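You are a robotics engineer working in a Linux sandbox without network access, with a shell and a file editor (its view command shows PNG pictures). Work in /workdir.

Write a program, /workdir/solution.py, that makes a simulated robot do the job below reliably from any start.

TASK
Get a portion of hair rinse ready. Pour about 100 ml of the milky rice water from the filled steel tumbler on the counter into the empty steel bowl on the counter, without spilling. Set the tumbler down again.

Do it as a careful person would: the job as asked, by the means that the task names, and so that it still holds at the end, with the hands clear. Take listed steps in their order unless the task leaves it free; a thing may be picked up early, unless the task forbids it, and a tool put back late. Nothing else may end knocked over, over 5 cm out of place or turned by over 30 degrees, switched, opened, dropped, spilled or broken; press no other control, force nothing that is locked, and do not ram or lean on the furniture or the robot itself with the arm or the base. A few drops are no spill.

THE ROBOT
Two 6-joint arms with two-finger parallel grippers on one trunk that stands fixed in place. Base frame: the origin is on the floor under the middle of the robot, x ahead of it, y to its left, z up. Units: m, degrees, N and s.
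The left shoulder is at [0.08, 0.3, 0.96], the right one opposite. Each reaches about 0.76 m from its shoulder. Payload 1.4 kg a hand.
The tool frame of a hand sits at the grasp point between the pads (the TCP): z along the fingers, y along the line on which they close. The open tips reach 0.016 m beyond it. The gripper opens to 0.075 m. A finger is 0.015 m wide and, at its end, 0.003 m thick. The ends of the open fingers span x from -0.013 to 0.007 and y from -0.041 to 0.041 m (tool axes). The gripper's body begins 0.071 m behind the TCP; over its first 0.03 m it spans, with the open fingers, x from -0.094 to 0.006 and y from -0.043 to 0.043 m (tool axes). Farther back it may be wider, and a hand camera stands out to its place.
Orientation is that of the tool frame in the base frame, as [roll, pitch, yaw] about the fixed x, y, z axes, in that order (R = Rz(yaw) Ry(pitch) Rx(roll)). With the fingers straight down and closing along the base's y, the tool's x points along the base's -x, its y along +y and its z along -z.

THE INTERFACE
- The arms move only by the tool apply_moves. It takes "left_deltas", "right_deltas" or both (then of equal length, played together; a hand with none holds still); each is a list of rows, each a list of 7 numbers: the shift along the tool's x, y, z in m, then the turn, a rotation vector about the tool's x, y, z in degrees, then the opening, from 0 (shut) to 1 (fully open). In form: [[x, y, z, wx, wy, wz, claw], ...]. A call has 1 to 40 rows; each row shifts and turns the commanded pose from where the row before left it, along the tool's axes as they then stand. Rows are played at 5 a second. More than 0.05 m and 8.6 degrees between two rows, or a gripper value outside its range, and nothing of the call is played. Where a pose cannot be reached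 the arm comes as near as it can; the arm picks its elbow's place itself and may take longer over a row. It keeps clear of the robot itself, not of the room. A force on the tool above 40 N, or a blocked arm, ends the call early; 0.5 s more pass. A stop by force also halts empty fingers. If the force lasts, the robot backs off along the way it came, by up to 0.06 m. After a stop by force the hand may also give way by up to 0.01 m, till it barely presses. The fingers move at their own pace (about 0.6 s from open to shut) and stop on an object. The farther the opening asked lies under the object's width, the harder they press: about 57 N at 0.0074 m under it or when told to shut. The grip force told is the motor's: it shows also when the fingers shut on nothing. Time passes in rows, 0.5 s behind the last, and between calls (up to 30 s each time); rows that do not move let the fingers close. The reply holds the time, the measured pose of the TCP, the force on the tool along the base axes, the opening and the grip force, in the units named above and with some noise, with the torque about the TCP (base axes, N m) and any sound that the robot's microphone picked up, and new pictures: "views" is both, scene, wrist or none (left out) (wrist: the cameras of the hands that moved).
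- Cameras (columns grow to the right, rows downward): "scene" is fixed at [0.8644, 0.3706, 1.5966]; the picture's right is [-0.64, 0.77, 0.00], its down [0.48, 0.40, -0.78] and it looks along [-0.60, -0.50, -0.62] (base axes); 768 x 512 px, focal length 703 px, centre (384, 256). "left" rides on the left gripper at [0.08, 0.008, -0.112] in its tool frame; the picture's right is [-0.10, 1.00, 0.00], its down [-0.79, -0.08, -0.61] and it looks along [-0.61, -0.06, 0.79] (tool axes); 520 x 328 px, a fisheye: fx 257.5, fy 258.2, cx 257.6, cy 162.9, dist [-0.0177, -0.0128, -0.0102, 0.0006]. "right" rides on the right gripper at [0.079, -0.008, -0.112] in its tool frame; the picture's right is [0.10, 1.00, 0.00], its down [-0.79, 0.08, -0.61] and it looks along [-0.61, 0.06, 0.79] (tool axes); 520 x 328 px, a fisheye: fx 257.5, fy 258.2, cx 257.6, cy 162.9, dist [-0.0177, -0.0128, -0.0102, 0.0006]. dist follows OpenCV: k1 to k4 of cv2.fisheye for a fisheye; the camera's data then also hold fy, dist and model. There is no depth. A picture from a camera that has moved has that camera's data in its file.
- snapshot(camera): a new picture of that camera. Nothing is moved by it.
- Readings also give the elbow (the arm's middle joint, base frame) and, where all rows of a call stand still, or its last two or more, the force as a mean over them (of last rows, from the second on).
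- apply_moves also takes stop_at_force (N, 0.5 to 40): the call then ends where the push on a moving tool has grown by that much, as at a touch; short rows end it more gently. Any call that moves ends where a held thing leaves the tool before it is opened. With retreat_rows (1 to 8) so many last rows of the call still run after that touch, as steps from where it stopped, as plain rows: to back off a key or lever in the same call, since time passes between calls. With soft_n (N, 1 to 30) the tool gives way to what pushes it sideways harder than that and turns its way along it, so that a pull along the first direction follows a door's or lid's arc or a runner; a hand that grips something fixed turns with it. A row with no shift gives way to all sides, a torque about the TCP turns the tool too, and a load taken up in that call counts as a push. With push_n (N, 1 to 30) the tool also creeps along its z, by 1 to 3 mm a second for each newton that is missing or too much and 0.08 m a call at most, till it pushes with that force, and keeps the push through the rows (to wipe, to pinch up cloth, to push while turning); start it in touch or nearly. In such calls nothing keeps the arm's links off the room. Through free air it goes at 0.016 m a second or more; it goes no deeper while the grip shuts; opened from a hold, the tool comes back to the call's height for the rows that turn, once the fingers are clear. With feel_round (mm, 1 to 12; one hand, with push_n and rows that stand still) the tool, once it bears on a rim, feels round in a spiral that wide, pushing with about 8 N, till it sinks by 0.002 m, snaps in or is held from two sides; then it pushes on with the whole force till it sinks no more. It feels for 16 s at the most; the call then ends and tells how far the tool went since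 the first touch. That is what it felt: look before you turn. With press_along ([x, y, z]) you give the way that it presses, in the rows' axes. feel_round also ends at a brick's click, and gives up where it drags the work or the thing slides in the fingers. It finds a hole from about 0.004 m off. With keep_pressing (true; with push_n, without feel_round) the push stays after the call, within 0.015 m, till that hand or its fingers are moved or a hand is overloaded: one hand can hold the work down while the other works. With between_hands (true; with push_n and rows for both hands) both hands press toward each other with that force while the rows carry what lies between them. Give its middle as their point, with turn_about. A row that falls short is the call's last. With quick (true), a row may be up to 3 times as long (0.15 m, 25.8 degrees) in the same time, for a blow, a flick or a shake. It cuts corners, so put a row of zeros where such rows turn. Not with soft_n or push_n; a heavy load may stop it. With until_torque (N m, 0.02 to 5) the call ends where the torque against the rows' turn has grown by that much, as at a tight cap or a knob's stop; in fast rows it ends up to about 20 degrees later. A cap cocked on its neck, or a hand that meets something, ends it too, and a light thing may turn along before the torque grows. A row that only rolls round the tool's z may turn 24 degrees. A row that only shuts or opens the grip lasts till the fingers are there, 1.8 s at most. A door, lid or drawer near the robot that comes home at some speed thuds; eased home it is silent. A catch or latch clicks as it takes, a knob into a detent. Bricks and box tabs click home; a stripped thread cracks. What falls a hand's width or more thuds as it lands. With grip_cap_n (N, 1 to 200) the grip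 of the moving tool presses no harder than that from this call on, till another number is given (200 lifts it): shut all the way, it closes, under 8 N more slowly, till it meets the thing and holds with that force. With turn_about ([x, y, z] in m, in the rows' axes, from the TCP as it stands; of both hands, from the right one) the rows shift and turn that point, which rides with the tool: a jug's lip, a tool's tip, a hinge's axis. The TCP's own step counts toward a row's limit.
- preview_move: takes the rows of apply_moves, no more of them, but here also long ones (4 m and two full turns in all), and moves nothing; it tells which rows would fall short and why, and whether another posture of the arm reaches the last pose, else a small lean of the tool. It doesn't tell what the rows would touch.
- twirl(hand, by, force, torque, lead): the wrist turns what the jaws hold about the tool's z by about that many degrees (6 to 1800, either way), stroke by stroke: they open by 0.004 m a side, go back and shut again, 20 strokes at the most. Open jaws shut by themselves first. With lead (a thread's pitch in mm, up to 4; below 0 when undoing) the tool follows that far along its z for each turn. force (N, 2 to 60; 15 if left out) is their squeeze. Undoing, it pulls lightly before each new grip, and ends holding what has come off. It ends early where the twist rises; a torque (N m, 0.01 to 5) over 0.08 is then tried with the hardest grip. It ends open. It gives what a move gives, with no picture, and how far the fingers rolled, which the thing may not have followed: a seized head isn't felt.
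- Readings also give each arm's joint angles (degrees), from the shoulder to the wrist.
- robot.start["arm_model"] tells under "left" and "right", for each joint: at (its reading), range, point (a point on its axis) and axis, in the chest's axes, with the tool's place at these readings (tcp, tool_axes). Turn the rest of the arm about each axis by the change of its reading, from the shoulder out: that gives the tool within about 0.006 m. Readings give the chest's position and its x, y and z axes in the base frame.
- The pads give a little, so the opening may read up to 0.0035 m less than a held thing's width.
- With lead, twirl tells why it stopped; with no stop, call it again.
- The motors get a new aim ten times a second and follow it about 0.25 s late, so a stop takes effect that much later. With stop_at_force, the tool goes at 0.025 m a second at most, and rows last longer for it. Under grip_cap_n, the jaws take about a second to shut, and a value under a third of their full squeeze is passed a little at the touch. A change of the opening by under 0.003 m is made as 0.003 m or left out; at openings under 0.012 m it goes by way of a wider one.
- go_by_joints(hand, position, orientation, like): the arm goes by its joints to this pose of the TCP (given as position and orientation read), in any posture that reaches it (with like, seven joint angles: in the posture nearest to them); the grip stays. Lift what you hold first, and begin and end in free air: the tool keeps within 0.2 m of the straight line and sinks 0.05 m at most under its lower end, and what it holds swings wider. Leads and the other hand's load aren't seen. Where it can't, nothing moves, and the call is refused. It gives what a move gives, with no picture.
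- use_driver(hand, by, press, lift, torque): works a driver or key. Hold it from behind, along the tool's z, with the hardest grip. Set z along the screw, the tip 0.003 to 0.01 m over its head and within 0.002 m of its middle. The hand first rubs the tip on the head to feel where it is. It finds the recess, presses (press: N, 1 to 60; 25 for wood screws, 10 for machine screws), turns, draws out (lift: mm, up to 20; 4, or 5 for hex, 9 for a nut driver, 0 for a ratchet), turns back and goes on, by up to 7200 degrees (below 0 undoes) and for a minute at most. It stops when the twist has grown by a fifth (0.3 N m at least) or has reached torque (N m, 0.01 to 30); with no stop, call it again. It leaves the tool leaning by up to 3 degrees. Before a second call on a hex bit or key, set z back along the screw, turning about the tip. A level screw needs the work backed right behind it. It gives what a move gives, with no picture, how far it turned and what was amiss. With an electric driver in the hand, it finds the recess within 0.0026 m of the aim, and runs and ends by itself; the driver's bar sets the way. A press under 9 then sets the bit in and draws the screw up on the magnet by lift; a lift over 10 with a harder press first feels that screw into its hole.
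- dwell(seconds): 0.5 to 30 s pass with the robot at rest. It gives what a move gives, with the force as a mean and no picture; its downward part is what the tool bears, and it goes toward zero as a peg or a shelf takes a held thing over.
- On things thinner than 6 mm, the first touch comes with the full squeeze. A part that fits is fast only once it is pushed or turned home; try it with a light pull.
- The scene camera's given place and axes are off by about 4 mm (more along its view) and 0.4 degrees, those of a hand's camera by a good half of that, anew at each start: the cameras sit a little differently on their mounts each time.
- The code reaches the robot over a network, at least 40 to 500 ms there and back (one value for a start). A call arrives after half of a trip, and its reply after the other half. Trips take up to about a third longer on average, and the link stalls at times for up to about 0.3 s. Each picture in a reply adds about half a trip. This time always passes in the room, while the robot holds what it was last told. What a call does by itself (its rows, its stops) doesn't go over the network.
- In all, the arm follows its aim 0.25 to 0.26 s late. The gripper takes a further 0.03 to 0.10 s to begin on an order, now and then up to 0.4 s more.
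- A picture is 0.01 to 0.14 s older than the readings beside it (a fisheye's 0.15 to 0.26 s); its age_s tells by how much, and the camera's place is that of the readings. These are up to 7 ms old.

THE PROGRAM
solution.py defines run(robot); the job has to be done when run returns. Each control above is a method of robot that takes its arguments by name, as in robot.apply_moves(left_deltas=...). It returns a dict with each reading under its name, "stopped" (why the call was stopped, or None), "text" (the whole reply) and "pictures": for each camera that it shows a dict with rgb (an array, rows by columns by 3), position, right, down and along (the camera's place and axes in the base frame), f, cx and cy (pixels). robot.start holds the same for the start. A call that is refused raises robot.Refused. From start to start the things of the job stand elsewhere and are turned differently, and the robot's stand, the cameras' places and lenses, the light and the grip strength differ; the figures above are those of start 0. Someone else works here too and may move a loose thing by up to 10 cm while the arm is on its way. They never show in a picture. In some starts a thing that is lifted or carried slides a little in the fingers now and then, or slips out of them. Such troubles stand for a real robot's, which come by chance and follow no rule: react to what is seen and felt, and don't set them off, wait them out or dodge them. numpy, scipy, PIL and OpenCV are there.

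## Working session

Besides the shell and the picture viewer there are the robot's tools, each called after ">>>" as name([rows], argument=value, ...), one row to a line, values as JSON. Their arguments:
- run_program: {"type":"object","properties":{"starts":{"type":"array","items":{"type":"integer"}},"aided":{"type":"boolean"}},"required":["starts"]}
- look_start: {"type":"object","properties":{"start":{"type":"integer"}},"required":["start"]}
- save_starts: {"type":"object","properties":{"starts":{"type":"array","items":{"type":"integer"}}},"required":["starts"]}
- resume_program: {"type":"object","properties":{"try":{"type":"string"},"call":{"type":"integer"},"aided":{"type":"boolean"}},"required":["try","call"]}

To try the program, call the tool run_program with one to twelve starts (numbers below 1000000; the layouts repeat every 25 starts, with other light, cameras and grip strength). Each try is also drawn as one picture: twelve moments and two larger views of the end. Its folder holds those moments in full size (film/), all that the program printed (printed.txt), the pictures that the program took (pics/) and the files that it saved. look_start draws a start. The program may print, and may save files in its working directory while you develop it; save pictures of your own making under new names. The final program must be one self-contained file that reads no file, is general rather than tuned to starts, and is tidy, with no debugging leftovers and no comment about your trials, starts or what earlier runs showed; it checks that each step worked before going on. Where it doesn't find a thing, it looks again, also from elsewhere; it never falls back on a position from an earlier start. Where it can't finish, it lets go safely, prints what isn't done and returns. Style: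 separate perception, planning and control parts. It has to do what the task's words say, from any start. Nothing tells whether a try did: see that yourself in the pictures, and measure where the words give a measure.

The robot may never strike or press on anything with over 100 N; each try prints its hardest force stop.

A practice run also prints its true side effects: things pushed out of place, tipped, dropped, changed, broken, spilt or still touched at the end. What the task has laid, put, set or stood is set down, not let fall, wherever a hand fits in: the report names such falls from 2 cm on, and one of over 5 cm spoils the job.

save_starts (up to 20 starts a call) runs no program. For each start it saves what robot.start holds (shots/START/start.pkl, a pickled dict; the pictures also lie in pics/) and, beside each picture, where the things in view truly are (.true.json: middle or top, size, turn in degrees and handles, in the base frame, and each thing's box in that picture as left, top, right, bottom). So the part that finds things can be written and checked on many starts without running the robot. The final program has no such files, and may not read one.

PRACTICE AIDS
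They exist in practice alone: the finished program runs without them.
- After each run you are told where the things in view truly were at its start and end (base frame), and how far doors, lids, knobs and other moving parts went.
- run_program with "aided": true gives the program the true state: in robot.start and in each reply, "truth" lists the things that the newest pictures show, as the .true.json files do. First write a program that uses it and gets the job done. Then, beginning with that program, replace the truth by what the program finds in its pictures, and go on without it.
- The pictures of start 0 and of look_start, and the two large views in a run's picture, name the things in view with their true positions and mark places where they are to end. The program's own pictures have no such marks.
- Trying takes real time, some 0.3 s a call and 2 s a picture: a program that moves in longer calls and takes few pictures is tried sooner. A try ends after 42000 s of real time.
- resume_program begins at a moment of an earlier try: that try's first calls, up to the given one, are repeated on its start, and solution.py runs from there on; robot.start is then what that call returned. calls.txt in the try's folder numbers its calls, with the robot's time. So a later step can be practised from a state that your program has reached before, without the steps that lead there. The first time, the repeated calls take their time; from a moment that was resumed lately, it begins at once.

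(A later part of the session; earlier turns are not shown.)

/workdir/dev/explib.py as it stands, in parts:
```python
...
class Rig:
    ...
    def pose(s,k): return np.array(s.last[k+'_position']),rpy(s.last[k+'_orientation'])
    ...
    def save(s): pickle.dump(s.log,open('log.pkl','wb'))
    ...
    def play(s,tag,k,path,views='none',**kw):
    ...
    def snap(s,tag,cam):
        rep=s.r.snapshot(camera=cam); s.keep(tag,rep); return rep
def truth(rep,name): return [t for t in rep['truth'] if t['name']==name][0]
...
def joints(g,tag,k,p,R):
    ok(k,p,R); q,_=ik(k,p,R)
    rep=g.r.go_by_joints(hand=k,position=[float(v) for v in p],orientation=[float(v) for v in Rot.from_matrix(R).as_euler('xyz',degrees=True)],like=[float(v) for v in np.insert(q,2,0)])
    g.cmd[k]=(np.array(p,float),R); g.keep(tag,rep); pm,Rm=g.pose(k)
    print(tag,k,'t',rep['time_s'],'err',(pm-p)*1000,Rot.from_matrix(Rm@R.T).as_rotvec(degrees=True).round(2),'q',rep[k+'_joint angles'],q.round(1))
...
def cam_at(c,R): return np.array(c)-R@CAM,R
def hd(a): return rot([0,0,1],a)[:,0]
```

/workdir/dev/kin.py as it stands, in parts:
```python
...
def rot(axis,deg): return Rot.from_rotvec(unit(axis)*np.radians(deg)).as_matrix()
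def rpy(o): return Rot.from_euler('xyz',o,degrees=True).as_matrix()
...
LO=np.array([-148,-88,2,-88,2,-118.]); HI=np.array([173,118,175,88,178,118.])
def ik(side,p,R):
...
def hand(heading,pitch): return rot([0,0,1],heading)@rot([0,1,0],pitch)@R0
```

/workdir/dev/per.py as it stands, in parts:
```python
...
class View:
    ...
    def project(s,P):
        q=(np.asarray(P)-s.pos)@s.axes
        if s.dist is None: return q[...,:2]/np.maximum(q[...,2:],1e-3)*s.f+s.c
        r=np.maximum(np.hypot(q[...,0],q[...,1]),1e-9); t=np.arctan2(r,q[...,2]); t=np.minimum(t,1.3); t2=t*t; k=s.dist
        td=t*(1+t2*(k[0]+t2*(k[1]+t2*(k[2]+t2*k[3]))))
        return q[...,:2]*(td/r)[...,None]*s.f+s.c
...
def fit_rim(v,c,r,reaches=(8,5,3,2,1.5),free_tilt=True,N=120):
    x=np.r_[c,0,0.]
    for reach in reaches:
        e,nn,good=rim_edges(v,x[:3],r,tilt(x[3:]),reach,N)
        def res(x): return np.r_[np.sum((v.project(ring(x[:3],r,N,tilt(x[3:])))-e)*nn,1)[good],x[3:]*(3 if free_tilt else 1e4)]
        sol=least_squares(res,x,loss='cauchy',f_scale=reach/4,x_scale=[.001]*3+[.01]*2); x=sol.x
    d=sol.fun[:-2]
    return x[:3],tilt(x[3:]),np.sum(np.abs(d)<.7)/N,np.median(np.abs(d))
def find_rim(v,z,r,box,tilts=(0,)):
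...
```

View /workdir/dev/v.png

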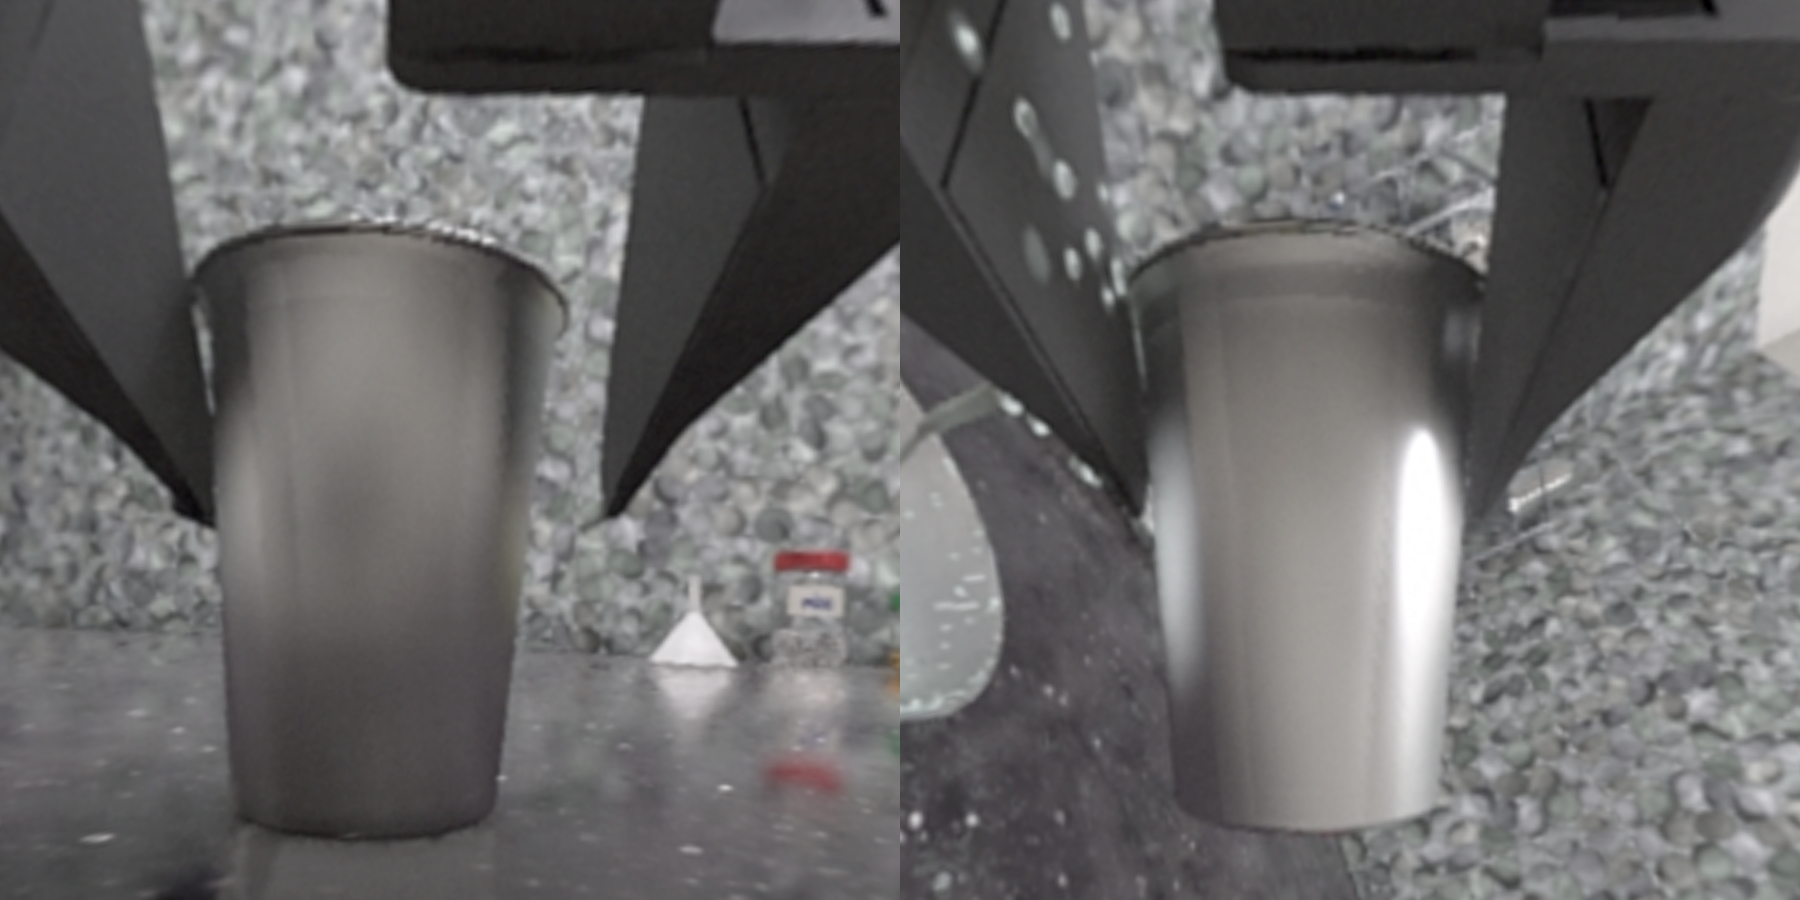

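View /workdir/dev/v2.png

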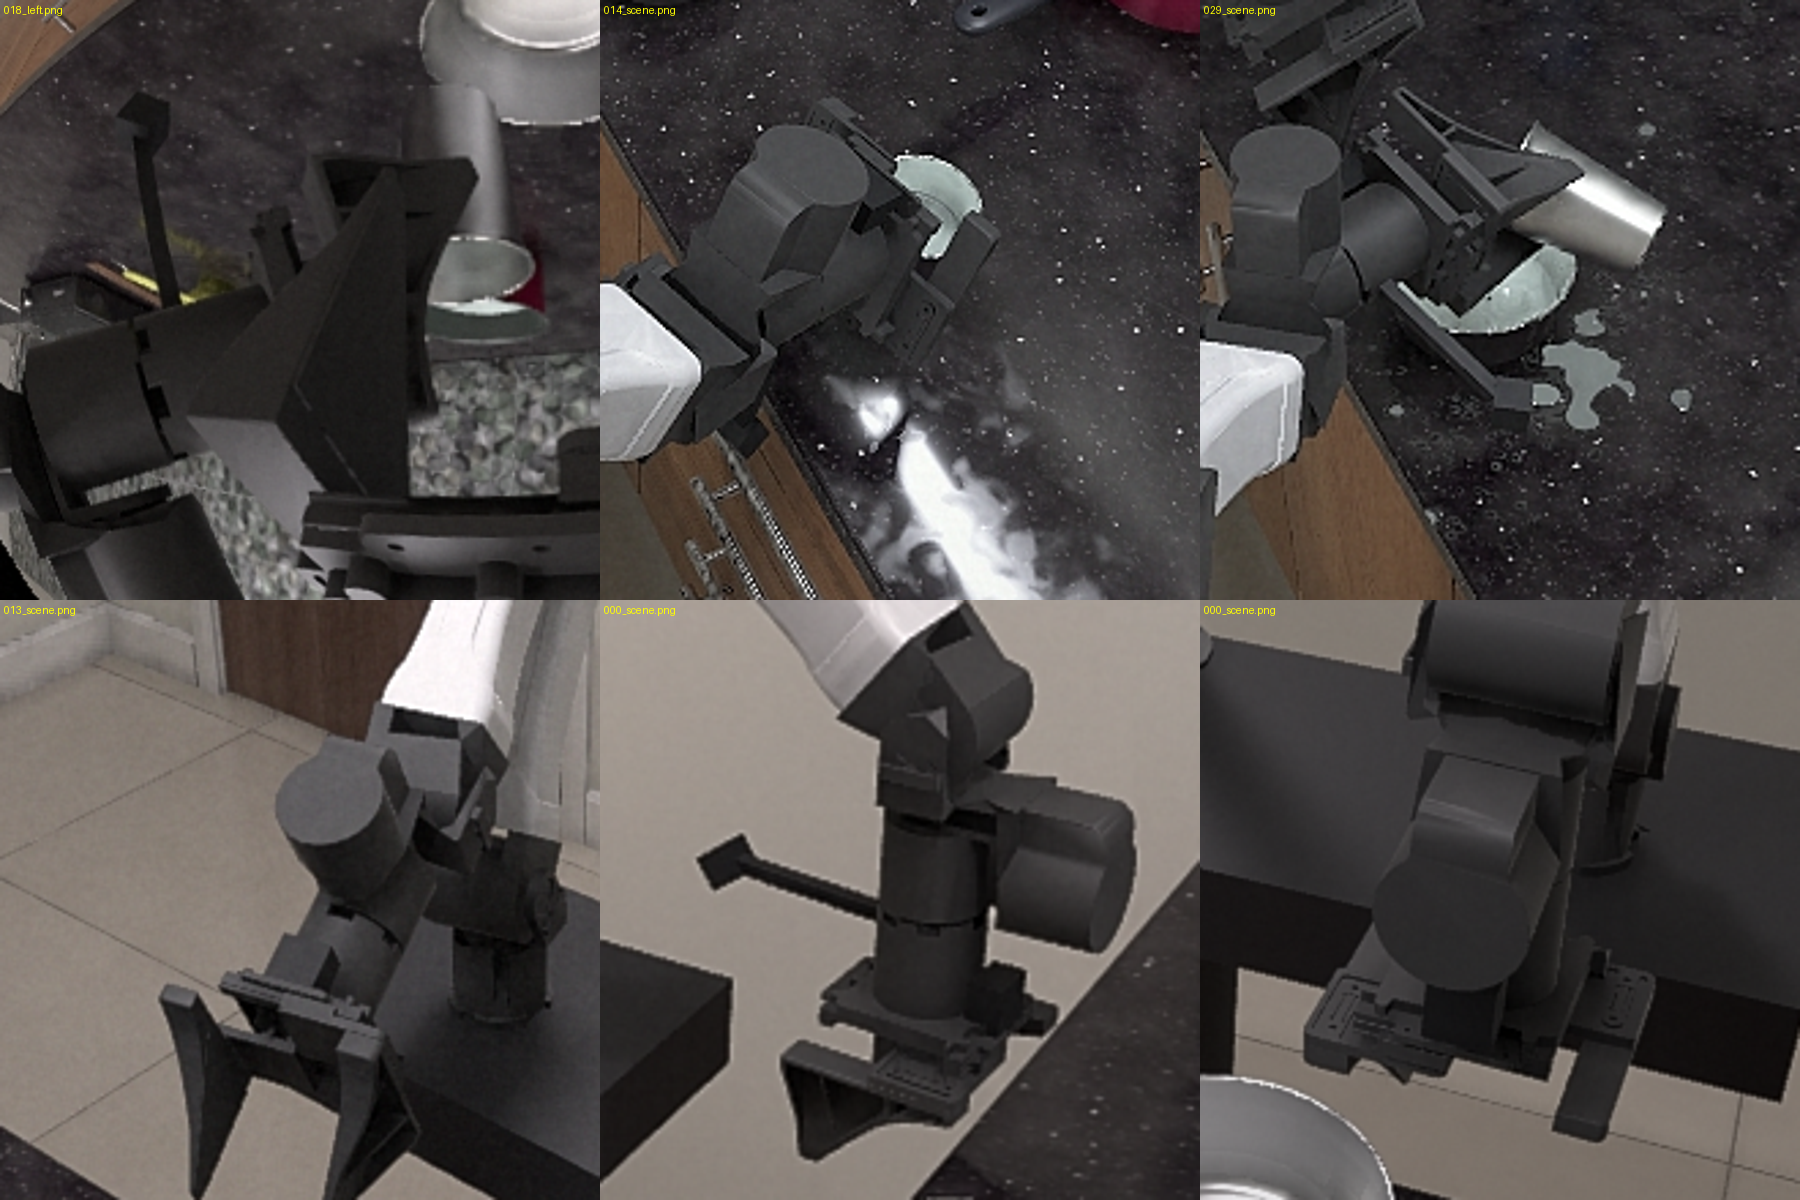

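```bash
cd /workdir; cat > dev/t_fing.py <<'E'
import sys; sys.path.insert(0,'dev')
from per import *
from kin import rpy
import pickle
from PIL import Image
log=pickle.load(open('runs/003_start0/log.pkl','rb'))
rep=[r for t,r,c in log if t=='look25'][0]
v=View(rep['pictures']['right']); R=rpy(rep['right_orientation']); p=np.array(rep['right_position'])
out=[]
for y in(-.0375,.0375):
    Z,X=np.meshgrid(np.arange(-.09,.03,.00015),np.arange(-.11,.02,.00015))
    uv=v.project(p+np.stack([X,np.full_like(X,y),Z],-1)@R.T).astype(np.float32)
    im=cv2.remap(v.rgb,uv[...,0],uv[...,1],cv2.INTER_CUBIC); im=(255*(im/255.)**.5).astype(np.uint8)
    for z in np.arange(-.09,.03,.01):
        for x in np.arange(-.11,.02,.01): cv2.circle(im,(int((z+.09)/.00015),int((x+.11)/.00015)),5 if abs(x)<1e-6 or abs(z)<1e-6 else 2,(255,0,0),-1)
    out.append(im)
Image.fromarray(np.hstack(out)).save('dev/v.png')
E
python3 dev/t_fing.py
```

```text
(no output)
```

View /workdir/dev/v.png

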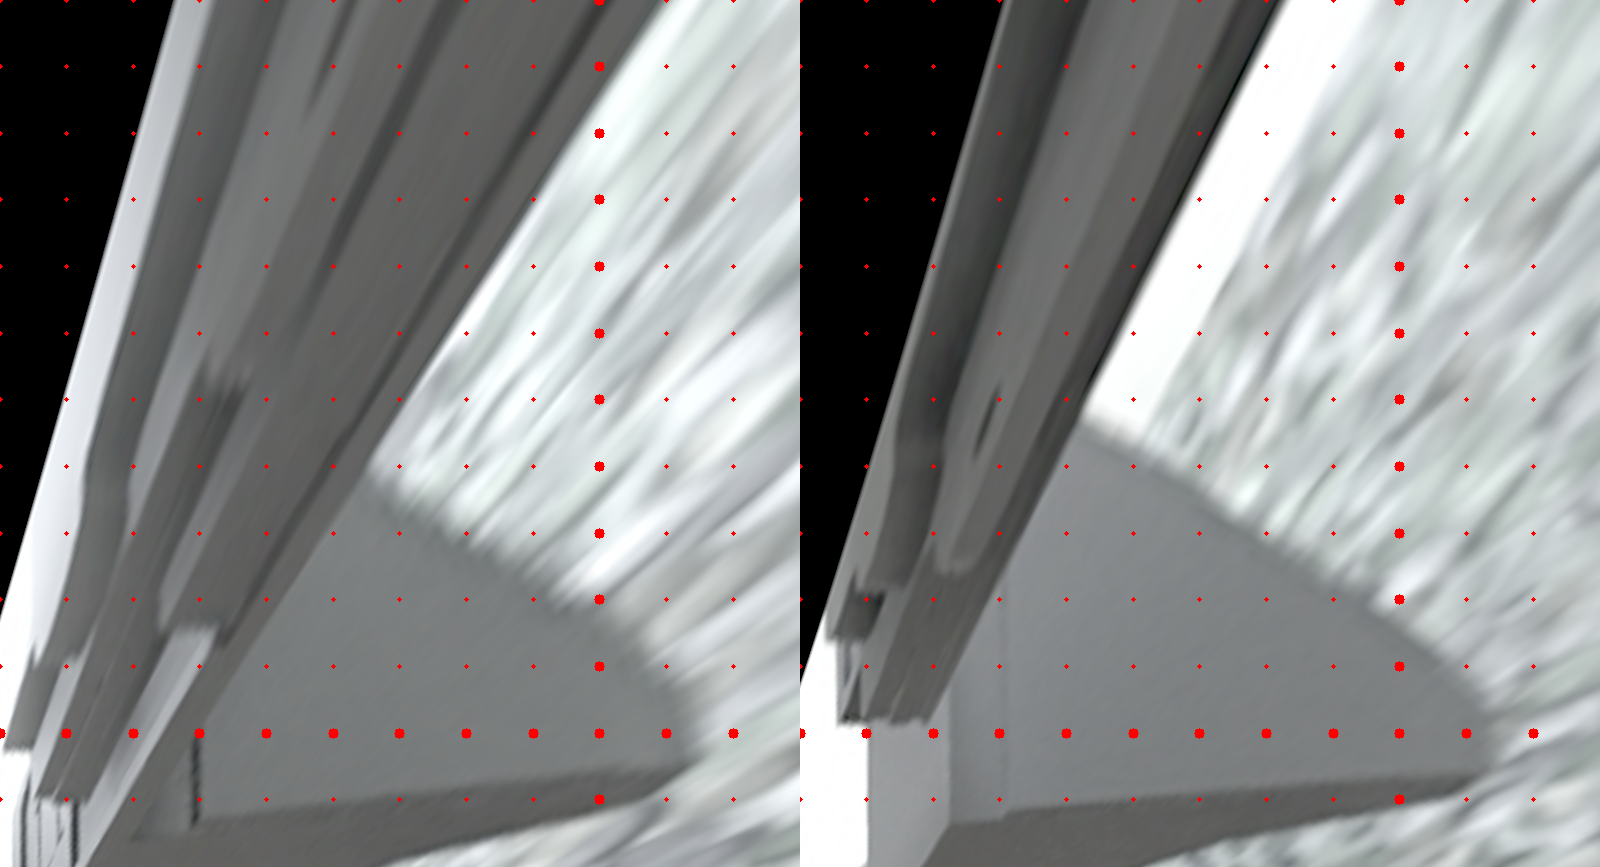

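```bash
cd /workdir; cat > dev/exp3.py <<'E'
UP=np.array([0,0,1.])
def margin(k,p,R):
    q,sl=ik(k,p,R); return np.minimum(np.minimum(q-LO,HI-q).min(-1)/1000*1.5,sl)
def look_pose(k,target,dist=.2,emax=55):
    base=np.array([.06,-.3 if k=='right' else .3]); h=np.degrees(np.arctan2(*(target[:2]-base)[::-1])); best=None
    for e in range(20,emax+1,5):
        for D in (dist,dist+.03,dist+.06,dist+.1):
            for off in (8,14,20):
                c=target+D*(-hd(h)*np.cos(np.radians(e))+UP*np.sin(np.radians(e))); p,R=cam_at(c,hand(h,e+37.7-off))
                if margin(k,p,R)>.012 and p[2]>1.012:
                    sc=e-D*150
                    if best is None or sc>best[0]: best=(sc,p,R)
    return best[1:]
def locate(rep,k,c,z,r):
    v=View(rep['pictures'][k])
    cand=find_rim(v,z,r,(c[0]-.04,c[0]+.04,c[1]-.04,c[1]+.04),(-6,-3,0,3,6))
    c2,n,sup,med=fit_rim(v,cand[0][1],r); Q=Rot.align_vectors([UP],[n])[0]; tcp=np.array(rep[k+'_position'])
    est=tcp+Q.apply(c2-tcp); print('  locate',(est-np.r_[c[:2],z])*1000,Q.as_rotvec(degrees=True),sup,med)
    return est,Q.as_matrix()
def run(robot):
    g=Rig(robot)
    T=np.array(truth(robot.start,'steel tumbler')['centre']); B=np.array(truth(robot.start,'steel bowl')['centre'])
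    beta,a,dip,speed=PARAMS[round(T[0]*1000)]; print('params',beta,a,dip,speed)
    k,o='right','left'
    def go(tag,k,p,R,views='none',**kw):
        if margin(k,p,R)<.002: raise RuntimeError(tag)
        return g.go(tag,k,p,R,views,**kw)
    def bias(): return g.pose(k)[0]-g.cmd[k][0], g.pose(k)[1]@g.cmd[k][1].T
    try:
        for s in('right','left'):
            p,R=g.cmd[s]; g.go('up',s,[p[0]-.01,p[1],.99],R) if p[2]<.99 else 0
            joints(g,'ready',s,np.array([.34,p[1],1.1]),hand(0,60))
        h=np.degrees(np.arctan2(T[1]+.3,T[0]-.06)); d=hd(h)
        locate(go('lookB',o,*look_pose(o,np.r_[B[:2],.933],.2),'wrist'),o,B,.933,.0678)
        hb=np.degrees(np.arctan2(B[1]-.3,B[0]-.06))
        go('obs',o,*cam_at(np.r_[B[:2],1.07]-.29*hd(hb),hand(hb,50)))
        Bc,_=locate(go('lookB',k,*look_pose(k,np.r_[B[:2],.933],.26,40),'wrist'),k,B,.933,.0678)
        Tc,Q=locate(go('lookT',k,*look_pose(k,np.r_[T[:2],.975],.18),'wrist'),k,T,.975,.036)
        Tc,Q=locate(go('look2',k,*cam_at(Tc+[0,0,.065]-.19*d,hand(h,40)),'wrist'),k,T,.975,.036)
        Rg=Q.T@hand(h,28); G=Tc-[0,0,.045]-.004*d
        go('pre1',k,G-.075*d+[0,0,.06],Rg)
        go('pre2',k,G-.06*d+[0,0,.005],Rg,'wrist')
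        e,E=bias(); go('in',k,G-e,E.T@Rg,'wrist',step=.015)
        print('in err',(g.pose(k)[0]-G)*1000)
        pg,Rgm=g.pose(k); Rt=Q@Rgm; top=Rt.T@(Tc-pg); up=Rt.T@UP; fw=Rt.T@d
        g.grip[k]=0.; g.play('close',k,[g.cmd[k]]*6,'wrist'); top[1]=0
        G0,R0c=g.cmd[k]
        go('lift',k,G0+[0,0,.1],R0c,'wrist',step=.015)
        def pp(th,hp,beta):
            dv=hd(hp+beta); R=rot(np.cross(UP,dv),th)@rot(UP,hp-h)@Rt; l=rot(up,beta)@fw
            lip=np.r_[Bc[:2],Bc[2]+max(.095*np.cos(np.radians(th+5))+.012-dip*min(1,th/40),.028)]+a*dv
            return lip-R@(top+.035*l),Q.T@R
        hp=max(range(-20,100,5),key=lambda hp:min(margin(k,*pp(th,hp,beta)) for th in(0,25,45,60,75))-abs(hp-45)*1e-4)
        print('hp',hp,[margin(k,*pp(th,hp,beta)).round(3) for th in(0,25,45,60,75)])
        def comp(P,e,E): return P[0]-e,E.T@P[1]
        p,R=pp(0,hp,beta); go('over',k,p+[0,0,.025],R,step=.02)
        e,E=bias(); go('t25',k,*comp(pp(25,hp,beta),e,E),'wrist',turn=4)
        e,E=bias(); last=25
        for th,views in ((52,'both'),(60,'both'),(67,'wrist'),(55,'wrist'),(50,'both')):
            n=max(3,int(abs(th-last)/speed*5)); path=[comp(pp(x,hp,beta),e,E) for x in np.linspace(last,th,n+1)[1:]]
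            g.play(f'tilt{th}',k,path+[path[-1]]*(0 if th in(52,60) else 12),views); last=th
            print('   read tilt',np.degrees(np.arccos((Q@g.pose(k)[1]@up)[2])),'pos err',(g.pose(k)[0]-pp(th,hp,beta)[0])*1000)
            g.snap(f'tilt{th}L',o)
        g.play('back',k,[comp(pp(x,hp,beta),e,E) for x in np.linspace(last,0,15)[1:]])
        go('home',k,G0+[0,0,.09],R0c,step=.02)
        for dz in(.025,.015,.008,0,-.006,-.012): go('down',k,G0+[0,0,dz],R0c,step=.012); print('   above grasp',(g.pose(k)[0]-pg)*1000)
        go('down',k,G0,R0c,'wrist')
        g.grip[k]=1.; g.play('open',k,[g.cmd[k]]*6,'wrist')
        go('out',k,G0-.07*d+[0,0,.01],R0c,step=.015)
        go('out2',k,G0-.07*d+[0,0,.12],R0c)
        go('lookT2',k,*look_pose(k,np.r_[T[:2],.975],.15,80),'wrist')
        go('away',k,np.array([.34,-.3,1.1]),hand(0,60))
        go('lookB2',o,*look_pose(o,np.r_[B[:2],.933],.22),'both')
    finally: g.save()
PARAMS={466:(60,.02,0,10),461:(45,.02,.02,10),424:(60,.0,.0,20),484:(30,.02,.02,10)}
E
cat dev/kin.py dev/per.py dev/explib.py dev/exp3.py > solution.py
```

```text
(no output)
```

>>> run_program(starts=[0,20,3], aided=true)

```text
start 0: the program ran to its end; ended at 88 s after 41 calls; force stops 0; side effects: none; picture: runs/005_start0/film.png
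truly, at the start (base frame, m): steel tumbler middle [0.466, -0.148, 0.928], turned 159.0 degrees; steel bowl middle [0.431, 0.015, 0.906], turned 110.0 degrees; top drawer unit drawer middle [0.602, -0.225, 0.755], slid to 0.0 (shut 0.0, open 0.475); second drawer unit drawer middle [0.602, -0.225, 0.605], slid to 0.0 (shut 0.0, open 0.475); right pot cupboard door middle [0.404, 0.251, 0.475], turned to 0.0 degrees (shut 0.0, open 94.0); kitchen scale tare button middle [0.656, 0.557, 0.899], slid to -0.0 (shut 0.0, open 0.002)
truly, at the end (base frame, m): steel tumbler middle [0.47, -0.149, 0.928], turned 159.0 degrees; steel bowl middle [0.5, -0.042, 0.906], turned 110.0 degrees; saucepan middle [0.728, -0.021, 0.922], turned -175.0 degrees; top drawer unit drawer middle [0.602, -0.225, 0.755], slid to 0.0 (shut 0.0, open 0.475)
truly, parts that move: top drawer unit drawer slides from 0 (shut) to 475 (open) mm: 0 at the start, 0 to 0 on the way, 0 at the end; second drawer unit drawer slides from 0 (shut) to 475 (open) mm: 0 at the start, 0 to 0 on the way, 0 at the end; right pot cupboard door turns from 0 (shut) to 94 (open) degrees: 0 at the start, 0 to 0 on the way, 0 at the end; kitchen scale tare button slides from 0 (shut) to 2 (open) mm: -0 at the start, -0 to -0 on the way, -0 at the end
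 -52.0] None
   read tilt 51.14759243671482 pos err [ 2.5376  4.7519 -2.6406]
back right t 59.0 err [-3.9151 -1.6971 -4.1398] [-1.21  1.4  -0.24] F [-0.7, 0.3, 0.9] w 0.0607 55.4 q [20.9, 13.2, 0.0, 106.4, -0.2, 61.0, -18.8] None
home right t 61.8 err [-0.8645  0.7686 -9.1639] [-0.87  1.58  0.26] F [2.9, 1.8, -0.6] w 0.0607 55.4 q [20.3, -6.9, 0.0, 124.3, -0.4, 89.5, -0.2] None
down right t 64.6 err [-4.4645 -0.2314 -3.9639] [-0.76  1.41  0.25] F [-0.2, 1.0, 1.8] w 0.0607 56.1 q [20.4, -2.6, 0.0, 135.2, -15.7, 89.6, -0.1] None
   above grasp [-1.   1.  24.4]
down right t 66.0 err [-4.6645 -0.4314 -4.5639] [-0.79  1.51  0.25] F [-0.3, -0.1, 1.5] w 0.0607 55.3 q [20.4, -1.3, 0.0, 136.6, -18.4, 89.6, -0.1] None
   above grasp [-1.2  0.8 13.8]
down right t 67.2 err [-5.2645 -0.5314 -5.3639] [-0.83  1.6   0.25] F [0.7, 1.4, 0.8] w 0.0607 55.7 q [20.4, -0.3, 0.0, 137.6, -20.4, 89.6, -0.1] None
   above grasp [-1.8  0.7  6. ]
down right t 68.6 err [-3.7645  0.1686 -2.2639] [-0.62  1.04  0.25] F [0.4, -0.8, 1.5] w 0.0607 55.7 q [20.4, 0.7, 0.0, 138.5, -22.8, 89.6, -0.1] None
   above grasp [-0.3  1.4  1.1]
down right t 69.7 err [-1.1645  1.1686  3.1361] [-0.2   0.02  0.24] F [-0.9, -0.6, 1.9] w 0.0607 55.1 q [20.4, 1.4, 0.0, 139.0, -25.1, 89.6, 0.0] None
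   above grasp [2.3 2.4 0.5]
down right t 70.9 err [1.7355 1.9686 9.1361] [ 0.29 -1.19  0.23] F [-1.9, -0.3, 3.4] w 0.0607 55.6 q [20.4, 2.1, 0.0, 139.5, -27.6, 89.6, 0.0] None
   above grasp [5.2 3.2 0.5]
down right t 72.1 err [-0.5645  0.8686 -2.2639] [-0.09 -0.15  0.23] F [0.3, 0.3, -3.3] w 0.0607 55.6 q [20.3, 1.4, 0.0, 139.1, -25.4, 89.6, 0.0] None
open right t 74.1 err [-0.5645  0.7686 -2.2639] [-0.13 -0.17  0.14] F [0.2, 0.4, -0.6] w 0.0747 0.1 q [20.4, 1.4, 0.0, 139.1, -25.4, 89.8, 0.1] None
out right t 76.8 err [2.6918 2.0119 3.1361] [ 0.1 -0.3  0.1] F [2.1, 1.8, -1.1] w 0.0747 0.1 q [20.2, -17.1, 0.0, 150.4, -18.4, 89.5, 0.1] None
out2 right t 78.9 err [-0.3082  0.0119 -5.2639] [-0.23  0.75 -0.01] F [0.5, 0.8, -2.5] w 0.0747 0.1 q [20.0, -24.9, 0.0, 130.1, 10.8, 89.3, 0.1] None
lookT2 right t 82.1 err [-0.5219 -2.4466  2.8603] [ 0.36 -0.72 -0.29] F [-5.2, -1.7, -2.5] w 0.0747 0.0 q [20.2, 31.2, 0.0, 56.0, 69.7, 89.9, 0.0] None
away right t 85.6 err [4.5 0.  0.2] [-0.09  0.   -0.15] F [1.9, 1.7, 2.0] w 0.0747 0.0 q [0.1, -9.7, 0.0, 87.6, 72.1, 90.2, 0.2] None
lookB2 left t 88.0 err [-0.4763 -0.1217  3.6151] [-0.5 -0.5 -0.2] F [-4.6, 4.0, -2.7] w 0.0751 0.0 q [37.6, 34.2, 0.0, 50.0, 78.9, 89.9, -0.2] None

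start 20: the program ran to its end; ended at 91 s after 41 calls; force stops 0; side effects: none; picture: runs/005_start20/film.png
truly, at the start (base frame, m): steel tumbler middle [0.461, -0.126, 0.928], turned 152.0 degrees; steel bowl middle [0.451, 0.123, 0.906], turned 96.0 degrees; top drawer unit drawer middle [0.602, -0.225, 0.755], slid to 0.0 (shut 0.0, open 0.475); second drawer unit drawer middle [0.602, -0.225, 0.605], slid to 0.0 (shut 0.0, open 0.475); right pot cupboard door middle [0.404, 0.251, 0.475], turned to 0.0 degrees (shut 0.0, open 94.0); kitchen scale tare button middle [0.656, 0.557, 0.899], slid to -0.0 (shut 0.0, open 0.002)
truly, at the end (base frame, m): steel tumbler middle [0.465, -0.122, 0.928], turned 152.0 degrees; steel bowl middle [0.452, 0.121, 0.906], turned 99.0 degrees; saucepan middle [0.718, -0.021, 0.922], turned -175.0 degrees; top drawer unit drawer middle [0.602, -0.225, 0.755], slid to 0.0 (shut 0.0, open 0.475)
truly, parts that move: top drawer unit drawer slides from 0 (shut) to 475 (open) mm: 0 at the start, 0 to 0 on the way, 0 at the end; second drawer unit drawer slides from 0 (shut) to 475 (open) mm: 0 at the start, 0 to 0 on the way, 0 at the end; right pot cupboard door turns from 0 (shut) to 94 (open) degrees: 0 at the start, 0 to 0 on the way, 0 at the end; kitchen scale tare button slides from 0 (shut) to 2 (open) mm: -0 at the start, -0 to -0 on the way, -0 at the end
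ne
   read tilt 50.501952254937116 pos err [ 0.6354  7.2717 -5.1902]
back right t 60.6 err [ -2.6418  -1.3817 -16.3582] [-2.05  1.59 -0.23] F [5.9, 3.9, 0.0] w 0.0613 58.8 q [35.1, 38.2, 0.0, 69.6, 25.5, 48.0, -31.1] None
home right t 65.1 err [ -3.6378   1.358  -10.7584] [-0.95  1.89  0.65] F [2.6, 3.7, -0.7] w 0.0613 59.4 q [23.0, -1.6, 0.0, 120.2, 3.7, 89.2, -1.2] None
down right t 67.9 err [-6.6378  0.758  -5.5584] [-0.78  1.53  0.65] F [0.0, 0.2, 1.5] w 0.0613 59.2 q [23.1, 2.9, 0.0, 130.7, -11.8, 89.3, -1.2] None
   above grasp [-1.5  2.5 21.3]
down right t 69.3 err [-6.3378 -0.342  -4.4584] [-0.78  1.53  0.45] F [0.4, 0.2, 0.7] w 0.0613 59.2 q [23.0, 4.0, 0.0, 131.9, -14.0, 89.3, -1.2] None
   above grasp [-1.2  1.4 12.4]
down right t 70.4 err [-7.1378 -0.642  -5.2584] [-0.82  1.62  0.45] F [0.5, 0.0, 0.6] w 0.0613 58.8 q [23.0, 4.9, 0.0, 132.9, -15.9, 89.3, -1.1] None
   above grasp [-2.   1.1  4.6]
down right t 71.8 err [-4.3378  0.158  -0.8584] [-0.44  0.8   0.45] F [-0.6, 1.2, 1.6] w 0.0613 59.1 q [22.9, 5.9, 0.0, 133.6, -18.4, 89.3, -1.1] None
   above grasp [0.8 1.9 1. ]
down right t 72.9 err [-1.7378  1.458   4.5416] [-0.07 -0.12  0.36] F [0.3, 0.4, 2.5] w 0.0613 59.5 q [22.9, 6.5, 0.0, 134.0, -20.4, 89.3, -1.1] None
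   above grasp [3.4 3.2 0.4]
down right t 74.1 err [ 2.2622  3.358  10.0416] [ 0.48 -1.3   0.36] F [0.5, 0.5, 3.9] w 0.0613 59.0 q [23.0, 7.3, 0.0, 134.3, -22.8, 89.3, -1.0] None
   above grasp [ 7.4  5.1 -0.1]
down right t 75.2 err [-0.6378  2.258  -1.5584] [ 0.23 -0.65  0.35] F [0.1, 1.0, -2.6] w 0.0613 58.7 q [23.0, 6.7, 0.0, 134.3, -21.4, 89.3, -1.0] None
open right t 77.2 err [-2.0378  1.458  -3.3584] [-0.07 -0.12  0.26] F [-0.3, -0.1, -2.0] w 0.075 0.1 q [23.0, 6.7, 0.0, 134.3, -20.9, 89.5, -1.0] None
out right t 79.8 err [2.5774 2.822  2.0416] [ 0.14 -0.69  0.28] F [3.7, 1.4, -0.1] w 0.075 0.1 q [22.9, -10.3, 0.0, 146.8, -17.0, 89.4, -1.1] None
out2 right t 82.0 err [-1.2226 -0.078  -6.4584] [-0.32  0.31  0.08] F [-0.7, 0.3, -2.7] w 0.075 0.1 q [22.6, -19.6, 0.0, 128.0, 12.1, 89.4, -1.1] None
lookT2 right t 85.0 err [-0.9369 -2.      2.5603] [ 0.2  -0.24  0.08] F [-1.9, -0.9, -0.8] w 0.075 0.0 q [23.2, 32.9, 0.0, 53.3, 71.2, 89.8, -0.2] None
away right t 88.6 err [ 1.   1.4 -0.3] [ 0.09 -0.2  -0.15] F [1.3, 0.3, 2.7] w 0.075 0.1 q [0.3, -10.7, 0.0, 88.6, 71.9, 90.1, 0.4] None
lookB2 left t 91.1 err [-1.0685  0.9954  1.3298] [-0.12 -0.49  0.09] F [-5.6, 1.6, -3.2] w 0.075 0.1 q [24.4, 27.0, 0.0, 58.6, 76.6, 90.1, 0.1] None

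start 3: the program ran to its end; ended at 94 s after 41 calls; force stops 0; side effects: none; picture: runs/005_start3/film.png
truly, at the start (base frame, m): steel tumbler middle [0.424, -0.187, 0.928], turned -155.0 degrees; steel bowl middle [0.418, 0.097, 0.906], turned 75.0 degrees; top drawer unit drawer middle [0.552, -0.225, 0.755], slid to 0.0 (shut 0.0, open 0.475); second drawer unit drawer middle [0.552, -0.225, 0.605], slid to 0.0 (shut 0.0, open 0.475); right pot cupboard door middle [0.354, 0.251, 0.475], turned to 0.0 degrees (shut 0.0, open 94.0); teaspoon middle [0.68, -0.525, 0.887], turned 7.0 degrees; kitchen scale tare button middle [0.606, 0.557, 0.899], slid to -0.0 (shut 0.0, open 0.002); strainer middle [0.703, -0.422, 0.9], turned -170.0 degrees
truly, at the end (base frame, m): steel tumbler middle [0.426, -0.185, 0.928], turned -155.0 degrees; steel bowl middle [0.418, 0.097, 0.906], turned 76.0 degrees; top drawer unit drawer middle [0.552, -0.225, 0.755], slid to 0.0 (shut 0.0, open 0.475); saucepan middle [0.753, -0.076, 0.922], turned -175.0 degrees
truly, parts that move: top drawer unit drawer slides from 0 (shut) to 475 (open) mm: 0 at the start, 0 to 0 on the way, 0 at the end; second drawer unit drawer slides from 0 (shut) to 475 (open) mm: 0 at the start, 0 to 0 on the way, 0 at the end; right pot cupboard door turns from 0 (shut) to 94 (open) degrees: 0 at the start, 0 to 0 on the way, 0 at the end; kitchen scale tare button slides from 0 (shut) to 2 (open) mm: -0 at the start, -0 to -0 on the way, -0 at the end
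   read tilt 50.769921176444235 pos err [ 3.8909  4.9748 -2.228 ]
back right t 61.8 err [-2.3629 -2.2459 -5.2689] [-1.63  0.99 -0.14] F [0.5, 0.8, 1.0] w 0.0601 59.2 q [36.7, 19.7, 0.0, 97.5, 5.3, 62.1, -19.4] None
home right t 66.8 err [-1.5852  0.6856 -5.7237] [-0.45  1.1   0.21] F [2.7, 1.4, -0.5] w 0.0601 58.8 q [17.7, -17.0, 0.0, 133.1, 2.4, 90.6, -0.6] None
down right t 69.7 err [-4.7852 -0.4144 -5.4237] [-0.53  1.49  0.2 ] F [-0.4, 1.4, 1.4] w 0.0601 59.0 q [17.7, -11.6, 0.0, 144.7, -14.1, 90.6, -0.5] None
   above grasp [-0.1  0.2 23.4]
down right t 71.1 err [-5.2852 -0.9144 -5.6237] [-0.53  1.49  0.1 ] F [-0.8, 1.0, 1.1] w 0.0601 58.9 q [17.7, -10.2, 0.0, 146.3, -17.0, 90.6, -0.5] None
   above grasp [-0.6 -0.3 13.2]
down right t 72.3 err [-6.2852 -1.4144 -5.5237] [-0.59  1.68  0.1 ] F [-0.3, 0.4, 1.9] w 0.0601 58.9 q [17.7, -9.3, 0.0, 147.4, -18.9, 90.6, -0.5] None
   above grasp [-1.6 -0.8  6.3]
down right t 73.8 err [-3.9852 -0.9144 -3.3237] [-0.37  1.02  0.1 ] F [-0.3, 0.5, 1.8] w 0.0601 58.7 q [17.7, -7.8, 0.0, 148.3, -22.0, 90.6, -0.5] None
   above grasp [ 0.7 -0.3  0.5]
down right t 75.0 err [-1.3852  0.2856  2.3763] [-0.02 -0.03  0.1 ] F [0.1, 0.1, 3.0] w 0.0601 59.1 q [17.7, -7.1, 0.0, 149.0, -24.5, 90.6, -0.5] None
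   above grasp [3.3 0.9 0.2]
down right t 76.2 err [2.6148 1.4856 8.3763] [ 0.39 -1.37  0.01] F [-1.0, 0.1, 4.4] w 0.0601 58.3 q [17.7, -6.0, 0.0, 149.4, -27.3, 90.6, -0.5] None
   above grasp [7.3 2.1 0.2]
down right t 77.5 err [-1.4852 -0.3144 -3.4237] [ 0.01 -0.12  0.  ] F [0.1, 0.3, -3.0] w 0.0601 59.4 q [17.6, -7.2, 0.0, 149.0, -24.5, 90.6, -0.5] None
open right t 79.5 err [-1.3852 -0.2144 -3.3237] [ 0.01 -0.12  0.1 ] F [-2.0, 0.1, -3.6] w 0.075 0.1 q [17.6, -7.2, 0.0, 149.0, -24.5, 90.6, -0.5] None
out right t 82.2 err [2.5675 0.7393 4.1763] [ 0.24 -0.78  0.2 ] F [2.4, 2.1, -0.1] w 0.075 0.0 q [17.6, -29.5, 0.0, 158.7, -12.5, 90.5, -0.5] None
out2 right t 84.5 err [-0.7325 -0.1607 -1.5237] [-0.09  0.05  0.11] F [-0.2, -1.0, -2.9] w 0.075 0.1 q [17.6, -36.0, 0.0, 136.3, 17.1, 90.5, -0.6] None
lookT2 right t 87.9 err [-1.887  -0.8119  1.6704] [ 0.03 -0.72  0.09] F [-5.1, -1.1, -2.9] w 0.075 0.0 q [17.3, 23.3, 0.0, 67.6, 71.1, 90.1, -0.1] None
away right t 91.0 err [1.6 0.4 0. ] [-0.09  0.1  -0.25] F [1.3, 1.6, -0.8] w 0.075 0.1 q [0.2, -10.2, 0.0, 88.0, 72.3, 90.3, 0.3] None
lookB2 left t 93.6 err [-1.447  -0.5387  0.3298] [-0.11 -0.39 -0.01] F [-5.9, 1.1, -3.7] w 0.075 0.1 q [29.8, 22.2, 0.0, 65.8, 74.2, 90.1, 0.2] None
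```

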